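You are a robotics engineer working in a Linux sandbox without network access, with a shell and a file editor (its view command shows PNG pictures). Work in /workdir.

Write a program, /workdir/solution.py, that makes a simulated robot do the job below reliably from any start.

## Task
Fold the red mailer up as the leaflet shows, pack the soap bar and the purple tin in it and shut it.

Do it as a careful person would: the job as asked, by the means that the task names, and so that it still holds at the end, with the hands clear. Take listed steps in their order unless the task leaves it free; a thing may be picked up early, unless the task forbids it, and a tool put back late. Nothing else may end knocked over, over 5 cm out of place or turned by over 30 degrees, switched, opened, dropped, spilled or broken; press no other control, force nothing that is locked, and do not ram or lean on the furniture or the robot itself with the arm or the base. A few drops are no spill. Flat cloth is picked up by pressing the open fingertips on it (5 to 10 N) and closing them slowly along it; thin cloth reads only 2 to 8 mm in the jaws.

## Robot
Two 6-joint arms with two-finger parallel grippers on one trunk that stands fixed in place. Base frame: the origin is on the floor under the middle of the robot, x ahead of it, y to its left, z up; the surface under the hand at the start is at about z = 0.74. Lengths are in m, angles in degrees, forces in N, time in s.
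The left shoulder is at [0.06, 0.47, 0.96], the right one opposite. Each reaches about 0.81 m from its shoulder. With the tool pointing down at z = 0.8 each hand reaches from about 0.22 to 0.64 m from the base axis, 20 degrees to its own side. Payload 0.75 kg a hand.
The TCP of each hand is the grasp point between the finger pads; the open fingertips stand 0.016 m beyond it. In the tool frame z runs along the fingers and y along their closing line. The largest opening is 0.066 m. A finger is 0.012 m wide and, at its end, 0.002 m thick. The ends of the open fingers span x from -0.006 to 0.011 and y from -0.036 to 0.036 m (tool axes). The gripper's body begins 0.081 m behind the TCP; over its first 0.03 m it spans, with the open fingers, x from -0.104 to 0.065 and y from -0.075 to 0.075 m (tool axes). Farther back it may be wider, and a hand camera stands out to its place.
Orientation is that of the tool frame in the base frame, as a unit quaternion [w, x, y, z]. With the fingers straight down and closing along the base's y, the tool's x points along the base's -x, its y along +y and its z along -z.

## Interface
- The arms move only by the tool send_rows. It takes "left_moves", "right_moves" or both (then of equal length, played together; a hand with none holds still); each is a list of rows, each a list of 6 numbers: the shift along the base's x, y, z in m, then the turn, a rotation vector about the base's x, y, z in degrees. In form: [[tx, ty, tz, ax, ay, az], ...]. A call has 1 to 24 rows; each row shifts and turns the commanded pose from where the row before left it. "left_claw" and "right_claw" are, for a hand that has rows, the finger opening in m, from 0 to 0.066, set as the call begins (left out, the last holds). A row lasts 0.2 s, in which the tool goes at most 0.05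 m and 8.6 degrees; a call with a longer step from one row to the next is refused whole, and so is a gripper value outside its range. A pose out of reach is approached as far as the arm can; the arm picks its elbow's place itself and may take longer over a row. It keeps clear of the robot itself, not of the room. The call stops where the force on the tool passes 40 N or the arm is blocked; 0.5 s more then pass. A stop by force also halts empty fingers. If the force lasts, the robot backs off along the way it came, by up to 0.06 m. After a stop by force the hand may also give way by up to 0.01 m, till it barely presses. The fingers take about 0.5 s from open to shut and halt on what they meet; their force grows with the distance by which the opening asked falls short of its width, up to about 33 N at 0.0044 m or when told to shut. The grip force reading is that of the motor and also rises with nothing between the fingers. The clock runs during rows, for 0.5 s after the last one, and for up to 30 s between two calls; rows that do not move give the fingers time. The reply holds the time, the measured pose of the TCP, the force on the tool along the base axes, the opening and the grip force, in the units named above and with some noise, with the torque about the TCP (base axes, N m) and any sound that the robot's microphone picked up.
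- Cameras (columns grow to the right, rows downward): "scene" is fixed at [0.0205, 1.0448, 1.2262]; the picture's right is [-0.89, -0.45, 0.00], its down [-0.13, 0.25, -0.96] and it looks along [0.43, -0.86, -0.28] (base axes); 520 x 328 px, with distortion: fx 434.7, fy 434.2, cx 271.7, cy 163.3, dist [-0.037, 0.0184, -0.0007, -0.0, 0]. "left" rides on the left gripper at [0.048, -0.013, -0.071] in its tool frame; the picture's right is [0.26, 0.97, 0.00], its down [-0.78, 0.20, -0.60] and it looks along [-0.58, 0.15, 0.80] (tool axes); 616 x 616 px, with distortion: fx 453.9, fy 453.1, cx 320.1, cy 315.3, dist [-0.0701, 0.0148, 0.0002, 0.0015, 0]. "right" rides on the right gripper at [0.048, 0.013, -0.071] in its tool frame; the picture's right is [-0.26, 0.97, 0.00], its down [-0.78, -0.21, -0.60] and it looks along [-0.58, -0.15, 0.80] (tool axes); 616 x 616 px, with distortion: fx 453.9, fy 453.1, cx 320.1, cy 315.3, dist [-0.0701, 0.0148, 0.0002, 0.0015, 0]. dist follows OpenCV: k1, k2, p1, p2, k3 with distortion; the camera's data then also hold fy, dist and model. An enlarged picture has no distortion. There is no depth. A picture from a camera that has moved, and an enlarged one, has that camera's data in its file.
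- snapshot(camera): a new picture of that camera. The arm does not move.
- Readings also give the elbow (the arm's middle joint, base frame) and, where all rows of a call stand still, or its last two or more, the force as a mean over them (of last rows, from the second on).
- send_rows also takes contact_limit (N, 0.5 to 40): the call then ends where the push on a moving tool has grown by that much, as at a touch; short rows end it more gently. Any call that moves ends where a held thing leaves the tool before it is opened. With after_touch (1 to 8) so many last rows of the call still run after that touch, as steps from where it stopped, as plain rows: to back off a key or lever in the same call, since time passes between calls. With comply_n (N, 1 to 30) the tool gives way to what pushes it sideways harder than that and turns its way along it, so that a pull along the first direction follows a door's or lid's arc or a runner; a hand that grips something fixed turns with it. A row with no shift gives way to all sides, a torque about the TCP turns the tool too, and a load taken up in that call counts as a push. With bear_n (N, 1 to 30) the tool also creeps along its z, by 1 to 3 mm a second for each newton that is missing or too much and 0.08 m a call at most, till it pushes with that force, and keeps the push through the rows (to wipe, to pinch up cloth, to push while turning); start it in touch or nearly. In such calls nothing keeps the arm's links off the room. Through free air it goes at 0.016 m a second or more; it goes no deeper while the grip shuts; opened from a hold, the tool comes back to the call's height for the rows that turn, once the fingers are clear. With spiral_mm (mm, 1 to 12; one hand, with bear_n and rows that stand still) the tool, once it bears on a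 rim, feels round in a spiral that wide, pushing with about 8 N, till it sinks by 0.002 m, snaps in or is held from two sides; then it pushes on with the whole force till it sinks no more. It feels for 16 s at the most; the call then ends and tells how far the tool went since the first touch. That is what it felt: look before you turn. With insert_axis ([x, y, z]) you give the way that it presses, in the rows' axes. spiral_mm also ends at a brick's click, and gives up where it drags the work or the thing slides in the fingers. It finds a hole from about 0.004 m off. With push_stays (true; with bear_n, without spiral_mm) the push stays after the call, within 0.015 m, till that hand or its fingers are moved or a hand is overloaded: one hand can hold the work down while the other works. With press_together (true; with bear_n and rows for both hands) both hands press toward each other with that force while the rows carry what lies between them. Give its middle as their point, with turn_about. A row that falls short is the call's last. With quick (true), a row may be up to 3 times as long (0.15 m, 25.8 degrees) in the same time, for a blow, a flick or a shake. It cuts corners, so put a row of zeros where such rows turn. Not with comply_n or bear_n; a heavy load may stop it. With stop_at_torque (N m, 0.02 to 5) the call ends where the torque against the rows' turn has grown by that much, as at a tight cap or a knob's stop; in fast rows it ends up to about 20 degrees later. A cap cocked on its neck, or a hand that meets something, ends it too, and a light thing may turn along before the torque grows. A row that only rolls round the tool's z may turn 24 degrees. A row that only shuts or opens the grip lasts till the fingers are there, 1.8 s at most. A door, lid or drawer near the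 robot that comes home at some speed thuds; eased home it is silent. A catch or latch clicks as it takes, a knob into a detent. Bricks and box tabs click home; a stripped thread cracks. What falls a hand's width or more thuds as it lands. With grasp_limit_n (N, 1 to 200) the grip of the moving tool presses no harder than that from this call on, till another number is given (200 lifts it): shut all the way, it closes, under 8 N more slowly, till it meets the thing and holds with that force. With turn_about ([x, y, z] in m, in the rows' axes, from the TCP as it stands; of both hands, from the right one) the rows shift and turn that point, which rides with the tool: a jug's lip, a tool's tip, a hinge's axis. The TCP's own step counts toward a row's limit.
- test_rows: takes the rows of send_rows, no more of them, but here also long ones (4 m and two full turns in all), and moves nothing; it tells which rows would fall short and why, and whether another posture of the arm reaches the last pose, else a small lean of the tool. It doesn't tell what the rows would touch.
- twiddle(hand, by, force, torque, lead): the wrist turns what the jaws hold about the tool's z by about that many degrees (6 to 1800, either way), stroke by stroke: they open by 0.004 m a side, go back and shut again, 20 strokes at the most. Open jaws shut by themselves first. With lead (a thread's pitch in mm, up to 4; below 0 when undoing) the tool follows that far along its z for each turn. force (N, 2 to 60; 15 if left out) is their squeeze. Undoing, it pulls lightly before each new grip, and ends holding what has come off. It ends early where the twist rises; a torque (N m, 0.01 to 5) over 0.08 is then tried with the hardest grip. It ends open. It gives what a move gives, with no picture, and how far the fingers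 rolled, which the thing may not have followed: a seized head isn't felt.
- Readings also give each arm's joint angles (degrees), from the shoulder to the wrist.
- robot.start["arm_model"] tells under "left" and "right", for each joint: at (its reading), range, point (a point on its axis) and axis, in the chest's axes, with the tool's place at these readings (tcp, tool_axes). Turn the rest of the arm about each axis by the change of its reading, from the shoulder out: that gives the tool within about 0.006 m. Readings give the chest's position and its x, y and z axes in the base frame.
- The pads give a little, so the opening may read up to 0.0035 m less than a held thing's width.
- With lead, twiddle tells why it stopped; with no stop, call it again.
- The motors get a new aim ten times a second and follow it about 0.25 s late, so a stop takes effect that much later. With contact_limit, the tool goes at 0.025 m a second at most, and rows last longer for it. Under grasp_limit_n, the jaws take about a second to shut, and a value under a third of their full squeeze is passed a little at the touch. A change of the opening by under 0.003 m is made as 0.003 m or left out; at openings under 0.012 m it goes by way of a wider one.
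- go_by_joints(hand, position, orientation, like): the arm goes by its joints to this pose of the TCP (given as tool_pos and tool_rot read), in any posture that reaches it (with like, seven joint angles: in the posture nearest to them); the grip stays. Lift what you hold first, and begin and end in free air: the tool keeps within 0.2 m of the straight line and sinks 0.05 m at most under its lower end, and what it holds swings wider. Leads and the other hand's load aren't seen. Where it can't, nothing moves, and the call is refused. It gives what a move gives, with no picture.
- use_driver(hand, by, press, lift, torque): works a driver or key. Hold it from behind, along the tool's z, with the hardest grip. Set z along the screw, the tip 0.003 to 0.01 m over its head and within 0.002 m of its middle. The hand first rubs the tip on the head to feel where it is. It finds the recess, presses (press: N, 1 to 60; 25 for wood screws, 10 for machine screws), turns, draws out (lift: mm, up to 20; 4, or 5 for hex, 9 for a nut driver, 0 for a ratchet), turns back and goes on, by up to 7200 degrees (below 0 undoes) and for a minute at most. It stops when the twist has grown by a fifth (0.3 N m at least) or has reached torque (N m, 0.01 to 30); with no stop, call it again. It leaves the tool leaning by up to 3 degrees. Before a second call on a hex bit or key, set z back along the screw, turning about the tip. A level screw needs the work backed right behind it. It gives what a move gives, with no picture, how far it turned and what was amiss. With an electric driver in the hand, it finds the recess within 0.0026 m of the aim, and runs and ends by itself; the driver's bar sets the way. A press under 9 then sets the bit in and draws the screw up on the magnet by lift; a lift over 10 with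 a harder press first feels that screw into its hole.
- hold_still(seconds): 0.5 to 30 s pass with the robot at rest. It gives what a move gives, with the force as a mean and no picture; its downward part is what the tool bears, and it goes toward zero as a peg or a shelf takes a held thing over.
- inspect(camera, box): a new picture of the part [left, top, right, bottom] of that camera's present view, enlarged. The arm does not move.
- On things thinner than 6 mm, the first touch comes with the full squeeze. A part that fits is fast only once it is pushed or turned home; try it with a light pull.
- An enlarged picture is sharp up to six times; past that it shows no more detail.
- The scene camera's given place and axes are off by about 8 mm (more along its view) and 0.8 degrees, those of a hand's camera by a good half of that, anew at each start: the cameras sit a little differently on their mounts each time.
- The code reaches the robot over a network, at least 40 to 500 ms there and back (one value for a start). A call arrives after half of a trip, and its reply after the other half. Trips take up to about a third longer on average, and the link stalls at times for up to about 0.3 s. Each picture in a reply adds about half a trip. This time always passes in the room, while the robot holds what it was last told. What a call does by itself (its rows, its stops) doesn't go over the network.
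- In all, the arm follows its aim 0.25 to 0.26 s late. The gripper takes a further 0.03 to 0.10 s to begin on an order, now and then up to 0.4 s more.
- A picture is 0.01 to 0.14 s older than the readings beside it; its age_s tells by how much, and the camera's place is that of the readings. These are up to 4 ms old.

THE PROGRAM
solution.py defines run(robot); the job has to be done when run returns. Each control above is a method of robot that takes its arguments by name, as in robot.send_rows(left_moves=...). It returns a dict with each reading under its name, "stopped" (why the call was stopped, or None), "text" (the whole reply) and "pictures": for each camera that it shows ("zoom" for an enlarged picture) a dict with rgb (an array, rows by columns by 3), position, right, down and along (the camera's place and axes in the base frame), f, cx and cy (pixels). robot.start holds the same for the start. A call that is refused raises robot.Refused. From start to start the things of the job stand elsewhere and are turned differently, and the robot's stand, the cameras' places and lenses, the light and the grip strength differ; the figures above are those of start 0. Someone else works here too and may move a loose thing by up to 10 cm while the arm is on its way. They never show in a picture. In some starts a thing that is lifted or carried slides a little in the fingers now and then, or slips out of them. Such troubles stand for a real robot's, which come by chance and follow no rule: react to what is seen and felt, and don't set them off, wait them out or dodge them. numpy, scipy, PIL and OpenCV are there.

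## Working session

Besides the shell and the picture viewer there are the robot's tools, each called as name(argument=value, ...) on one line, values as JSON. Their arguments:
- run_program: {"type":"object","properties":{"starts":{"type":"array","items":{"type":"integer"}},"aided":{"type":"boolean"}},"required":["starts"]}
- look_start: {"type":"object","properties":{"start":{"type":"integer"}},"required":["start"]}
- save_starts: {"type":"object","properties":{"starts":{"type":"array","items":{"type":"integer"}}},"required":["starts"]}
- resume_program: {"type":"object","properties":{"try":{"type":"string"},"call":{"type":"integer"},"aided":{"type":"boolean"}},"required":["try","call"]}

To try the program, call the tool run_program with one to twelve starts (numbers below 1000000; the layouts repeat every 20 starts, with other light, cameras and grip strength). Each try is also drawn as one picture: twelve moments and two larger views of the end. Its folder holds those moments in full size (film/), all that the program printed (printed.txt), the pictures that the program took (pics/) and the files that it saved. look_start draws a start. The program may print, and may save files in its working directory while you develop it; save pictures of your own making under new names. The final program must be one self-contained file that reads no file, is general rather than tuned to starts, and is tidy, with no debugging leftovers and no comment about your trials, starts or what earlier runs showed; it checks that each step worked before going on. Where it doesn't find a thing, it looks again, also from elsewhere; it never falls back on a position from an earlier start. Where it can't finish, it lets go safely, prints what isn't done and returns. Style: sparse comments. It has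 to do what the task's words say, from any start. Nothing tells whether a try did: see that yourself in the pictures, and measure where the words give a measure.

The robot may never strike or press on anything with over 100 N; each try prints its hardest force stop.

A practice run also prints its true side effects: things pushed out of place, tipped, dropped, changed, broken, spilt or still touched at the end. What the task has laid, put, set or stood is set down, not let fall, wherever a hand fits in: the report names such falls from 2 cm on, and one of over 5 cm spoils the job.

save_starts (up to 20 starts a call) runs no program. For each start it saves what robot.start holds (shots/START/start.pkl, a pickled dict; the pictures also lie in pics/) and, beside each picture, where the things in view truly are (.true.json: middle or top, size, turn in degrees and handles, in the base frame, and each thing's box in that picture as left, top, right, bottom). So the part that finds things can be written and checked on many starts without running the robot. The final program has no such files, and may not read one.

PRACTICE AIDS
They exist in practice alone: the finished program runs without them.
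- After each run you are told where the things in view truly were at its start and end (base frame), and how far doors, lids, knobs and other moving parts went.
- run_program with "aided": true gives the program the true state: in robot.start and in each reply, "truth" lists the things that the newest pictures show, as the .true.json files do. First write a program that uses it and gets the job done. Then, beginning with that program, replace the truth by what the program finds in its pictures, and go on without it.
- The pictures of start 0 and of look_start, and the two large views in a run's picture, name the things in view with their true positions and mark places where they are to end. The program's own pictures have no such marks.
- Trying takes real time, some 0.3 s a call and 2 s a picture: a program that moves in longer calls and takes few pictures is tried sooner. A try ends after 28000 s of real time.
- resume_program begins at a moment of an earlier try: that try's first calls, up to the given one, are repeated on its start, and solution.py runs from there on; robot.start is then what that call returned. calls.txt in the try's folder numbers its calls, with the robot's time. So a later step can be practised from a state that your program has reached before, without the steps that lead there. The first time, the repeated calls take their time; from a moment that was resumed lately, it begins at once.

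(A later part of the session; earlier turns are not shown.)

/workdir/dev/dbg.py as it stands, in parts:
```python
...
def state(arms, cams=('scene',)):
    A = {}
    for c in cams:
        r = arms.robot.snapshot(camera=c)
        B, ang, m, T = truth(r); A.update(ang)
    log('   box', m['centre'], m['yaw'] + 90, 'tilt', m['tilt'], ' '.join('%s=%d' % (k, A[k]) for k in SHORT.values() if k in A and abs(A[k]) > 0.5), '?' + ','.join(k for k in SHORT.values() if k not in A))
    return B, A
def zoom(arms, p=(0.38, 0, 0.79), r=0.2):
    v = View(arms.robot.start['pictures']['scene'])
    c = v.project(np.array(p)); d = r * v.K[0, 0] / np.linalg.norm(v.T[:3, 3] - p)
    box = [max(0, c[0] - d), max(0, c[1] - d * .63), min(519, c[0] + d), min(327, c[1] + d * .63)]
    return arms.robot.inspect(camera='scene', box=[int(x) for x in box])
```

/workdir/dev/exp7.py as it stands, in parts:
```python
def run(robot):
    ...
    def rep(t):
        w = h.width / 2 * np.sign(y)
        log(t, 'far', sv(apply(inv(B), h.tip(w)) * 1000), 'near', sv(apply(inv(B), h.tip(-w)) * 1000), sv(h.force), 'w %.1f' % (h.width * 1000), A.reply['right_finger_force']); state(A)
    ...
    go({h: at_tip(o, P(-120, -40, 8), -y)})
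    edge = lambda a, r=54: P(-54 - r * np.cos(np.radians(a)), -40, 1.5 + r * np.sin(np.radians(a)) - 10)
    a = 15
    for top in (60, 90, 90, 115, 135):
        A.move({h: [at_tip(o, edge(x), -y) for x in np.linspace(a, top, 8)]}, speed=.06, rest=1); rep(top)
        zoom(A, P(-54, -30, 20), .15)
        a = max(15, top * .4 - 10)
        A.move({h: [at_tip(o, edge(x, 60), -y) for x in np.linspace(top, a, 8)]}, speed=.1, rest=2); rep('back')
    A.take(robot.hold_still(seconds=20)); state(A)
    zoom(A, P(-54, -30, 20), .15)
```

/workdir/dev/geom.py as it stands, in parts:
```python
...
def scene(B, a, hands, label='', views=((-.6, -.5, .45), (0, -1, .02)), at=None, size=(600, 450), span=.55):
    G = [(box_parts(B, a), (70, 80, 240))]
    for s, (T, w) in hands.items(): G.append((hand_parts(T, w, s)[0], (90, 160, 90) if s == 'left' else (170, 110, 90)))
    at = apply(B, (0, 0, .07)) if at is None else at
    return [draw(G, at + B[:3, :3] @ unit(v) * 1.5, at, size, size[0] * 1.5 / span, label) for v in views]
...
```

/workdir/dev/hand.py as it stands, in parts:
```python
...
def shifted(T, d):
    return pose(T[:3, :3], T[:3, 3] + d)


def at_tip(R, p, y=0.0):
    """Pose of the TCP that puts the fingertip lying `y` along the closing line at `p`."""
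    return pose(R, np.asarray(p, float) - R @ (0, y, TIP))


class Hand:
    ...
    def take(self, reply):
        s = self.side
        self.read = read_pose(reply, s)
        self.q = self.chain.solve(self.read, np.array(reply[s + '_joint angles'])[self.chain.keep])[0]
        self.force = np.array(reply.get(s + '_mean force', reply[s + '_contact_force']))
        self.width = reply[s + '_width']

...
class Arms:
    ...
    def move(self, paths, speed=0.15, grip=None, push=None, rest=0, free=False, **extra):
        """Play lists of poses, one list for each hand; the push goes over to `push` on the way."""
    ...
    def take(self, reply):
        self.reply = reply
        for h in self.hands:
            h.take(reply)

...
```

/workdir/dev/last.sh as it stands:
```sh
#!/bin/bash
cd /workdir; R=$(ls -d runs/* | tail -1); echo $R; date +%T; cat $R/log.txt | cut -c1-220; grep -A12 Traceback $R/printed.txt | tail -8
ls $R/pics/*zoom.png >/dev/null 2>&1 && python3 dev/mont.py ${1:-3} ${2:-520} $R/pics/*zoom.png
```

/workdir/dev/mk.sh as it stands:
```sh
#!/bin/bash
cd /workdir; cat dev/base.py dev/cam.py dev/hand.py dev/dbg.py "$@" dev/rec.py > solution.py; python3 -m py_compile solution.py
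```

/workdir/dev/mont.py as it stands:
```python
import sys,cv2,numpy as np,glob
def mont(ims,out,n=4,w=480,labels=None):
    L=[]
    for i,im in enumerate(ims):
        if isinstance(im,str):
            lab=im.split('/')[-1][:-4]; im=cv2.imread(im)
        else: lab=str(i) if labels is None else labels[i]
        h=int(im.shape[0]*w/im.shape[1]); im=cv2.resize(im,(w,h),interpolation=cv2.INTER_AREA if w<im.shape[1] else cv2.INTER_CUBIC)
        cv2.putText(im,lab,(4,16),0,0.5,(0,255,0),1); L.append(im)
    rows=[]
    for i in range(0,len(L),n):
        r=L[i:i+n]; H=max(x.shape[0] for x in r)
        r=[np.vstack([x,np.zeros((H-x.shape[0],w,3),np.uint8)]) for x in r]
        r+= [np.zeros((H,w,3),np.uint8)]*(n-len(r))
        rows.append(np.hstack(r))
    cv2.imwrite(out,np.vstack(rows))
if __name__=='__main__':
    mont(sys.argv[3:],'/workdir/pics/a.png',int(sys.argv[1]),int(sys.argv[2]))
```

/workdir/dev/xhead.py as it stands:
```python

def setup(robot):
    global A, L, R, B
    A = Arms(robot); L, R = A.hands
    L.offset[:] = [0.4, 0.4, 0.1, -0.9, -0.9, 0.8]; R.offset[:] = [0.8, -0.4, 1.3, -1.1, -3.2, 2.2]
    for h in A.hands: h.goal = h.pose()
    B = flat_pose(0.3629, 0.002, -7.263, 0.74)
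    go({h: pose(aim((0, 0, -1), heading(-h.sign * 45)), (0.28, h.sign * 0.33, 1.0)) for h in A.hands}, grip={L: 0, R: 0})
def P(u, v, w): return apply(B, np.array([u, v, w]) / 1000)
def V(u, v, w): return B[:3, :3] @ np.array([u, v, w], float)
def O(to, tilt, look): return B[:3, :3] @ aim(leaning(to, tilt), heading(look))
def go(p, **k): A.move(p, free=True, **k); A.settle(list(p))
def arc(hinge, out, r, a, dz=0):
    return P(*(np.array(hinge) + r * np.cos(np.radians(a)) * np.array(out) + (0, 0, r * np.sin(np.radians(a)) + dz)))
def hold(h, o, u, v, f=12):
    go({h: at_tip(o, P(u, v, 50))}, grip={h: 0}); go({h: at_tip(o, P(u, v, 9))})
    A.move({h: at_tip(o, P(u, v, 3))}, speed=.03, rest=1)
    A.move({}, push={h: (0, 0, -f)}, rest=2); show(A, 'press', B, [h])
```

```bash
cd /workdir; dev/last.sh 3 500
```

```text
runs/014_start1
14:38:51
19: up far (-53.9 -37.6 3.9) near (-91.8 -37.8 40.1) (-6.4 3.0 17.5) w 52.4 6.7
20:    box [0.362, 0.002, 0.742] -7.0 tilt 0 F=46 ?lid,tuck,lW,rW
21: open far (-45.9 -37.7 3.5) near (-91.9 -37.2 49.4) (-4.4 -2.6 6.1) w 65.0 0.0
22:    box [0.37, 0.0, 0.742] -8.0 tilt 1 F=19 ?lid,tuck,lW,rW
23: off far (-64.2 -42.1 31.0) near (-111.2 -41.2 77.5) (5.1 4.2 -2.4) w 66.1 0.1
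24:    box [0.351, -0.001, 0.767] -8.0 tilt 3 F=19 ?lid,tuck,lW,rW
35: press | l (35.4 9.3 1.3) e(0.4 -0.7 -1.7) F(0 -0 16) w0  
38: 60 far (-24.3 -39.6 40.8) near (-90.0 -40.3 33.2) (-7.0 -0.7 -2.1) w 66.1 0.6
39:    box [0.362, -0.015, 0.741] -9.0 tilt 0 F=46 lBe=1 ?tuck,rBe,rI,rW
41: back far (-45.7 -41.3 15.7) near (-111.3 -41.3 7.6) (1.0 0.6 1.6) w 66.1 0.1
42:    box [0.362, -0.015, 0.741] -9.0 tilt 0 F=21 lBe=1 ?tuck,rBe,rI,rW
43: 90 far (6.1 -40.0 50.4) near (-59.5 -40.6 42.5) (-6.1 -4.7 -0.6) w 66.1 0.2
44:    box [0.364, -0.014, 0.742] -9.0 tilt 0 F=80 lBe=1 ?tuck,rBe,rI,rW
46: back far (-41.9 -42.1 25.6) near (-107.6 -42.0 17.7) (0.7 0.6 1.4) w 66.1 0.1
47:    box [0.364, -0.014, 0.741] -9.0 tilt 0 F=38 lBe=1 ?tuck,rBe,rI,rW
48: 90 far (6.4 -40.4 50.2) near (-59.2 -41.0 42.4) (-6.9 -2.8 -1.7) w 66.1 0.0
49:    box [0.364, -0.014, 0.742] -9.0 tilt 0 F=80 lBe=1 ?tuck,lFe,rI,rW
51: back far (-41.9 -40.1 26.5) near (-107.5 -40.0 18.4) (0.6 0.5 1.5) w 66.1 0.0
52:    box [0.364, -0.014, 0.741] -9.0 tilt 0 F=41 lBe=1 ?tuck,rBe,rI,rW
53: 115 far (29.3 -39.1 47.6) near (-36.3 -39.5 40.0) (-6.7 -4.9 1.3) w 66.1 0.0
54:    box [0.364, -0.014, 0.741] -9.0 tilt 0 F=113 lBe=1 ?tuck,lI,rI,rW
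56: back far (-36.6 -40.7 35.8) near (-102.2 -40.4 27.5) (0.4 0.6 1.7) w 66.1 0.0
57:    box [0.364, -0.014, 0.741] -9.0 tilt 0 F=57 lBe=1 ?tuck,rBe,rI,rW
58: 135 far (44.0 -38.0 39.8) near (-21.7 -38.4 32.1) (-8.3 -6.2 6.1) w 66.1 0.1
59:    box [0.364, -0.014, 0.741] -9.0 tilt 0 F=137 lFe=-4 lBe=1 rFe=-4 ?tuck,lI,rI,rW
61: back far (-31.2 -41.4 40.5) near (-96.8 -41.0 32.3) (0.6 1.1 0.9) w 66.1 0.0
62:    box [0.364, -0.014, 0.741] -9.0 tilt 0 F=70 lFe=0 lBe=1 rFe=0 ?tuck,rBe,rI,rW
64:    box [0.364, -0.014, 0.741] -9.0 tilt 0 F=70 lFe=0 lBe=1 rFe=0 ?tuck,rBe,rI,rW
```

View /workdir/pics/a.png

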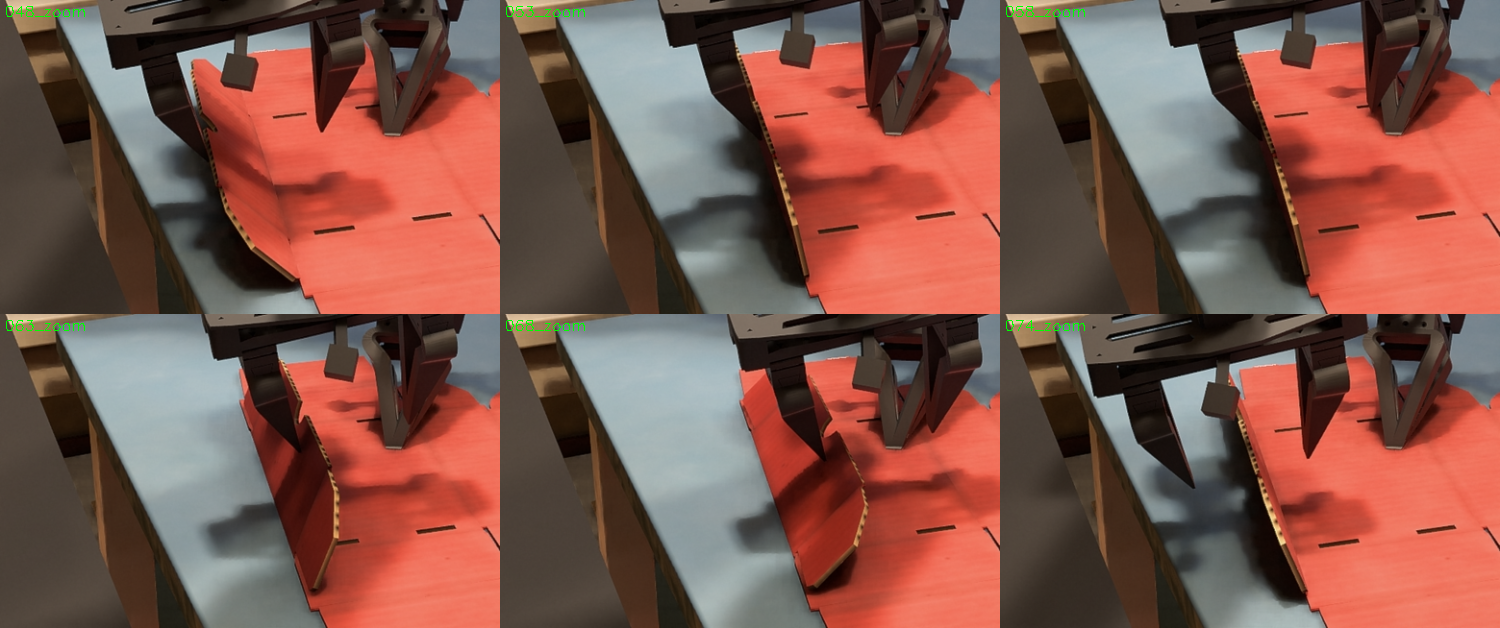

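```bash
cd /workdir; ls runs/014_start1/pics | grep png | tr '\n' ' '; python3 - <<'EOF'
import cv2,glob,numpy as np
f=sorted(glob.glob('runs/014_start1/pics/*scene.png'))[1:5]
I=[cv2.resize(cv2.imread(x)[130:310,130:400],None,fx=3,fy=3,interpolation=cv2.INTER_CUBIC) for x in f]
cv2.imwrite('pics/a.png',np.vstack([np.hstack(I[:2]),np.hstack(I[2:])]))
EOF
```

```text
000_left.png 000_right.png 000_scene.png 025_scene.png 027_scene.png 029_scene.png 047_scene.png 048_zoom.png 050_scene.png 052_scene.png 053_zoom.png 055_scene.png 057_scene.png 058_zoom.png 060_scene.png 062_scene.png 063_zoom.png 065_scene.png 067_scene.png 068_zoom.png 070_scene.png 073_scene.png 074_zoom.png 
```

View /workdir/pics/a.png

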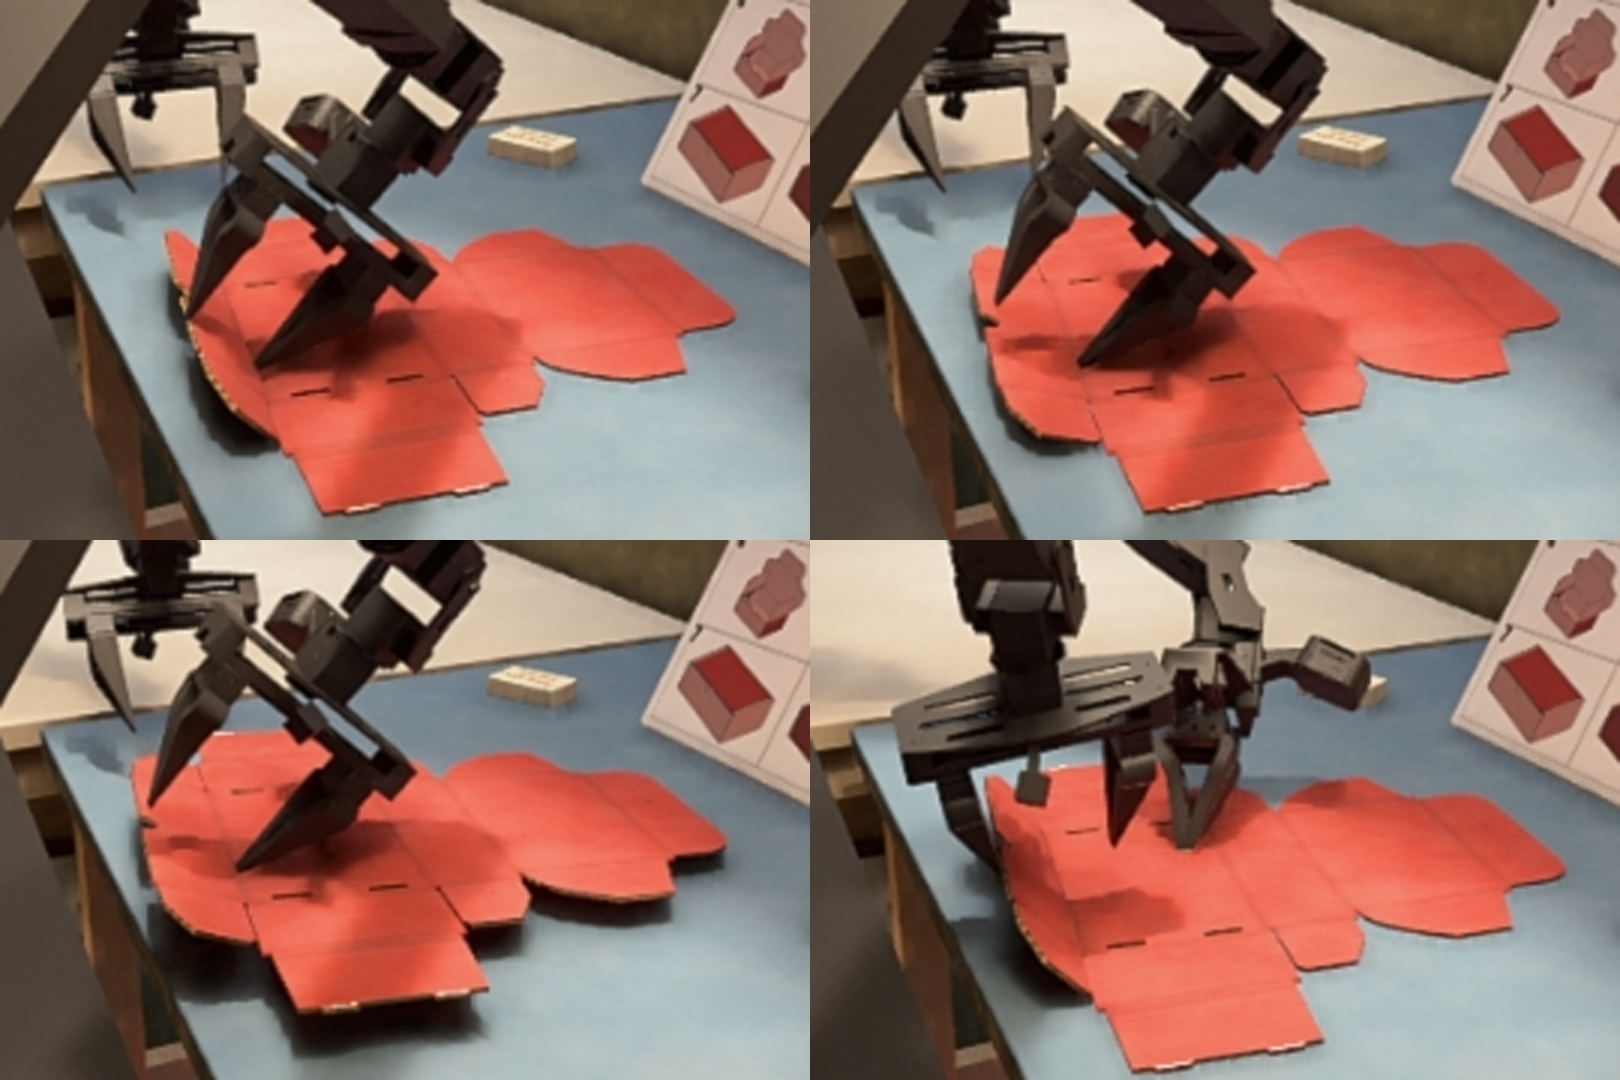

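```bash
cd /workdir; python3 - <<'EOF'
s=open('dev/exp7.py').read()
s=s.replace("    A.take(robot.hold_still(seconds=20)); state(A)\n","""    A.take(robot.hold_still(seconds=20)); state(A)
    for top, hold_s in ((135, 0), (135, 10), (135, 30)):
        A.move({h: [at_tip(o, edge(x), -y) for x in np.linspace(a, top, 8)]}, speed=.06, rest=1)
        if hold_s: A.take(robot.hold_still(seconds=hold_s))
        rep((top, hold_s))
        A.move({h: [at_tip(o, edge(x, 60), -y) for x in np.linspace(top, a, 8)]}, speed=.1, rest=2); rep('back')
    A.move({}, push={L: (0, 0, 0)}); go({L: shifted(L.goal, (0, .05, .05))}); hold(L, O(-100, 42, -10), 40, 75, 10)
    A.move({h: [at_tip(o, edge(x), -y) for x in np.linspace(a, 135, 8)]}, speed=.06, rest=1)
    for z in (25, 17, 10, 6):
        A.move({h: at_tip(o, P(-15, -40, z), -y)}, speed=.06, rest=1); rep(z)
        zoom(A, P(-54, -30, 20), .15)
        A.move({h: at_tip(o, P(-30, -40, 75), -y)}, speed=.06, rest=1); rep('up')
        A.move({h: [at_tip(o, P(-90, -40, 70), -y)] + [at_tip(o, edge(x), -y) for x in np.linspace(60, 135, 8)]}, speed=.1)
""")
open('dev/exp7.py','w').write(s)
EOF
dev/mk.sh dev/xhead.py dev/exp7.py; echo "014_start1 64" > dev/resume.txt; tail -3 runs/014_start1/calls.txt
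```

```text
63 100.6 s hold_still
64 100.7 s snapshot
65 100.8 s inspect
```

resume_program(try="014_start1", call=64, aided=true)

```text
start 1: the program ran to its end; ended at 200 s after 54 calls; force stops 0; side effects: gift box front is still touched; gift box left side is still touched; picture: runs/015_start1/film.png
truly, at the start (base frame, m): red mailer middle [0.363, 0.002, 0.741], turned -97.0 degrees; soap bar middle [0.655, 0.265, 0.749], turned -63.0 degrees; red mailer inside top [0.367, 0.001, 0.743], turned -97.0 degrees; purple tin middle [0.62, -0.215, 0.749], turned 115.0 degrees; red mailer right outer wall middle [0.348, -0.113, 0.741], turned to -0.0 degrees (shut 90.0, open 0.0); red mailer right wall top middle [0.345, -0.144, 0.741], turned to 0.0 degrees (shut 90.0, open 0.0); red mailer right front ear middle [0.27, -0.096, 0.741], turned to -0.0 degrees (shut 90.0, open 0.0); red mailer right inner wall middle [0.341, -0.174, 0.741], turned to 0.0 degrees (shut 90.0, open 0.0); red mailer right back ear middle [0.429, -0.116, 0.741], turned to 0.0 degrees (shut 90.0, open 0.0); red mailer front wall middle [0.282, 0.012, 0.741], turned to 0.0 degrees (shut 90.0, open 0.0); red mailer back wall middle [0.444, -0.008, 0.741], turned to -0.0 degrees (shut 90.0, open 0.0); red mailer right lid wing middle [0.512, -0.115, 0.741], turned to 0.0 degrees (shut 90.0, open 0.0); red mailer lid middle [0.523, -0.018, 0.741], turned to -0.0 degrees (shut 90.0, open 0.0); red mailer left outer wall middle [0.378, 0.117, 0.741], turned to -0.0 degrees (shut 90.0, open 0.0); red mailer left front ear middle [0.297, 0.12, 0.741], turned to -0.0 degrees (shut 90.0, open 0.0); red mailer left back ear middle [0.456, 0.1, 0.741], turned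 to 0.0 degrees (shut 90.0, open 0.0)
truly, at the end (base frame, m): red mailer middle [0.37, -0.014, 0.741], turned -94.0 degrees; soap bar middle [0.655, 0.265, 0.749], turned -63.0 degrees; red mailer inside top [0.374, -0.014, 0.743], turned -94.0 degrees; purple tin middle [0.62, -0.215, 0.749], turned 115.0 degrees; red mailer left back ear middle [0.458, 0.089, 0.742], turned to 1.2 degrees (shut 90.0, open 0.0); red mailer left outer wall middle [0.379, 0.102, 0.741], turned to -0.0 degrees (shut 90.0, open 0.0); red mailer front wall middle [0.334, -0.011, 0.762], turned to 130.1 degrees (shut 90.0, open 0.0); red mailer left wall top middle [0.381, 0.133, 0.742], turned to 0.1 degrees (shut 90.0, open 0.0); red mailer left front ear middle [0.34, 0.097, 0.762], turned to -3.5 degrees (shut 90.0, open 0.0); red mailer left inner wall middle [0.383, 0.163, 0.742], turned to -0.1 degrees (shut 90.0, open 0.0); red mailer right front ear middle [0.324, -0.119, 0.762], turned to -3.3 degrees (shut 90.0, open 0.0); red mailer back wall middle [0.452, -0.02, 0.742], turned to 0.0 degrees (shut 90.0, open 0.0); red mailer right outer wall middle [0.362, -0.13, 0.742], turned to 0.0 degrees (shut 90.0, open 0.0); red mailer left lid wing middle [0.539, 0.071, 0.742], turned to 0.3 degrees (shut 90.0, open 0.0); red mailer right back ear middle [0.442, -0.128, 0.742], turned to 0.3 degrees (shut 90.0, open 0.0); red mailer right wall top middle [0.36, -0.16, 0.742], turned to 0.3 degrees (shut 90.0, open 0.0)
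truly, parts that move: red mailer right outer wall turns from 90 (shut) to 0 (open) degrees: -0 at the start, -0.1 to 0.5 on the way, 0 at the end; red mailer right wall top turns from 90 (shut) to 0 (open) degrees: 0 at the start, 0 to 0.3 on the way, 0.3 at the end; red mailer right front ear turns from 90 (shut) to 0 (open) degrees: -0 at the start, -12.4 to -0 on the way, -3.3 at the end; red mailer right inner wall turns from 90 (shut) to 0 (open) degrees: 0 at the start, 0 to 0.3 on the way, 0.3 at the end; red mailer right back ear turns from 90 (shut) to 0 (open) degrees: 0 at the start, 0 to 0.5 on the way, 0.3 at the end; red mailer front wall turns from 90 (shut) to 0 (open) degrees: 0 at the start, 0 to 143.9 on the way, 130.1 at the end; red mailer back wall turns from 90 (shut) to 0 (open) degrees: -0 at the start, -0.1 to 0.2 on the way, 0 at the end; red mailer right lid wing turns from 90 (shut) to 0 (open) degrees: 0 at the start, 0 to 0 on the way, 0 at the end
```

```bash
cd /workdir; dev/last.sh 3 500 | sed -n '/resumed/,$p'
```

```text
64: ---- resumed at 64
64:    box [0.364, -0.014, 0.741] -9.0 tilt 0 F=70 lFe=0 lBe=1 rFe=0 ?tuck,rBe,rI,rW
65: (135, 0) far (44.5 -38.5 40.1) near (-21.2 -38.9 32.1) (-7.9 -5.8 6.4) w 66.1 0.0
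66:    box [0.364, -0.014, 0.741] -9.0 tilt 0 F=137 lFe=-5 lBe=1 rFe=-5 ?tuck,lT,rI,rW
67: back far (-31.2 -41.6 40.3) near (-96.8 -41.4 31.9) (0.6 0.7 1.3) w 66.1 0.1
68:    box [0.364, -0.014, 0.741] -9.0 tilt 0 F=74 lBe=1 rFe=0 ?tuck,lFe,rI,rW
70: (135, 10) far (46.2 -36.6 39.7) near (-19.4 -36.8 31.6) (-7.9 -5.4 5.4) w 66.1 0.0
71:    box [0.364, -0.014, 0.741] -9.0 tilt 0 F=139 lFe=-9 lBe=1 rFe=-9 ?tuck,lT,rI,rW
72: back far (-31.6 -41.2 41.3) near (-97.2 -41.1 33.1) (0.7 1.2 0.9) w 66.1 0.1
73:    box [0.364, -0.014, 0.741] -9.0 tilt 0 F=82 lFe=0 lBe=1 rFe=0 ?tuck,rBe,rI,rW
75: (135, 30) far (47.5 -37.4 39.5) near (-18.1 -37.5 31.3) (-6.2 -4.9 6.2) w 66.1 0.0
76:    box [0.365, -0.014, 0.741] -8.0 tilt 0 F=140 lFe=-12 lBe=1 rFe=-12 ?tuck,lT,rI,rW
77: back far (-31.0 -41.5 40.4) near (-96.6 -41.2 32.2) (0.4 0.9 1.4) w 66.1 0.1
78:    box [0.365, -0.014, 0.741] -8.0 tilt 0 F=83 lBe=1 ?tuck,rBe,rI,rW
92: press | l (41.1 75.5 0.9) e(1.1 0.5 -2.1) F(-2 -1 15) w0  
94: 25 far (46.1 -37.1 38.6) near (-19.5 -37.7 30.8) (-9.8 -9.4 10.1) w 66.1 0.0
95:    box [0.363, -0.012, 0.741] -8.0 tilt 0 F=141 lFe=-8 lBe=1 rFe=-8 ?lid,tuck,lT,rW
97: up far (35.4 -42.1 77.4) near (-30.2 -42.1 69.4) (1.4 2.3 -1.7) w 66.1 0.0
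98:    box [0.364, -0.013, 0.742] -7.0 tilt 0 F=84 lFe=0 lBe=1 rFe=0 ?lid,tuck,rI,rW
100: 17 far (48.0 -35.9 37.7) near (-17.5 -36.6 29.2) (-10.6 -12.6 18.1) w 66.1 0.0
101:    box [0.365, -0.012, 0.741] -7.0 tilt 0 F=142 lFe=-10 lBe=1 rFe=-10 ?lid,tuck,rI,rW
103: up far (34.4 -41.9 77.5) near (-31.3 -42.0 69.9) (1.5 2.9 -3.0) w 66.1 0.1
104:    box [0.366, -0.013, 0.742] -6.0 tilt 0 F=84 lFe=-1 lBe=1 rFe=-1 ?lid,tuck,rI,rW
106: 10 far (49.9 -33.9 37.0) near (-15.6 -34.2 28.3) (-11.3 -15.1 23.4) w 66.1 0.0
107:    box [0.367, -0.013, 0.741] -6.0 tilt 0 F=143 lFe=-10 lBe=1 rFe=-10 ?lid,tuck,rI,rW
109: up far (34.7 -42.5 76.5) near (-30.9 -42.6 68.9) (1.8 0.5 -2.4) w 66.1 0.1
110:    box [0.368, -0.013, 0.742] -5.0 tilt 0 F=85 lFe=-2 lBe=1 rFe=-2 ?lid,tuck,rI,rW
112: 6 far (50.4 -33.3 35.9) near (-15.1 -33.8 27.1) (-12.2 -13.1 25.3) w 66.1 0.2
113:    box [0.369, -0.013, 0.741] -5.0 tilt 0 F=143 lFe=-11 lBe=1 rFe=-10 ?lid,tuck,rI,rW
115: up far (33.7 -43.6 76.7) near (-31.9 -43.7 69.0) (-0.1 -0.4 -2.5) w 66.1 0.1
116:    box [0.37, -0.014, 0.742] -4.0 tilt 0 F=85 lFe=-3 lBe=1 rFe=-3 ?lid,tuck,rI,rW
```

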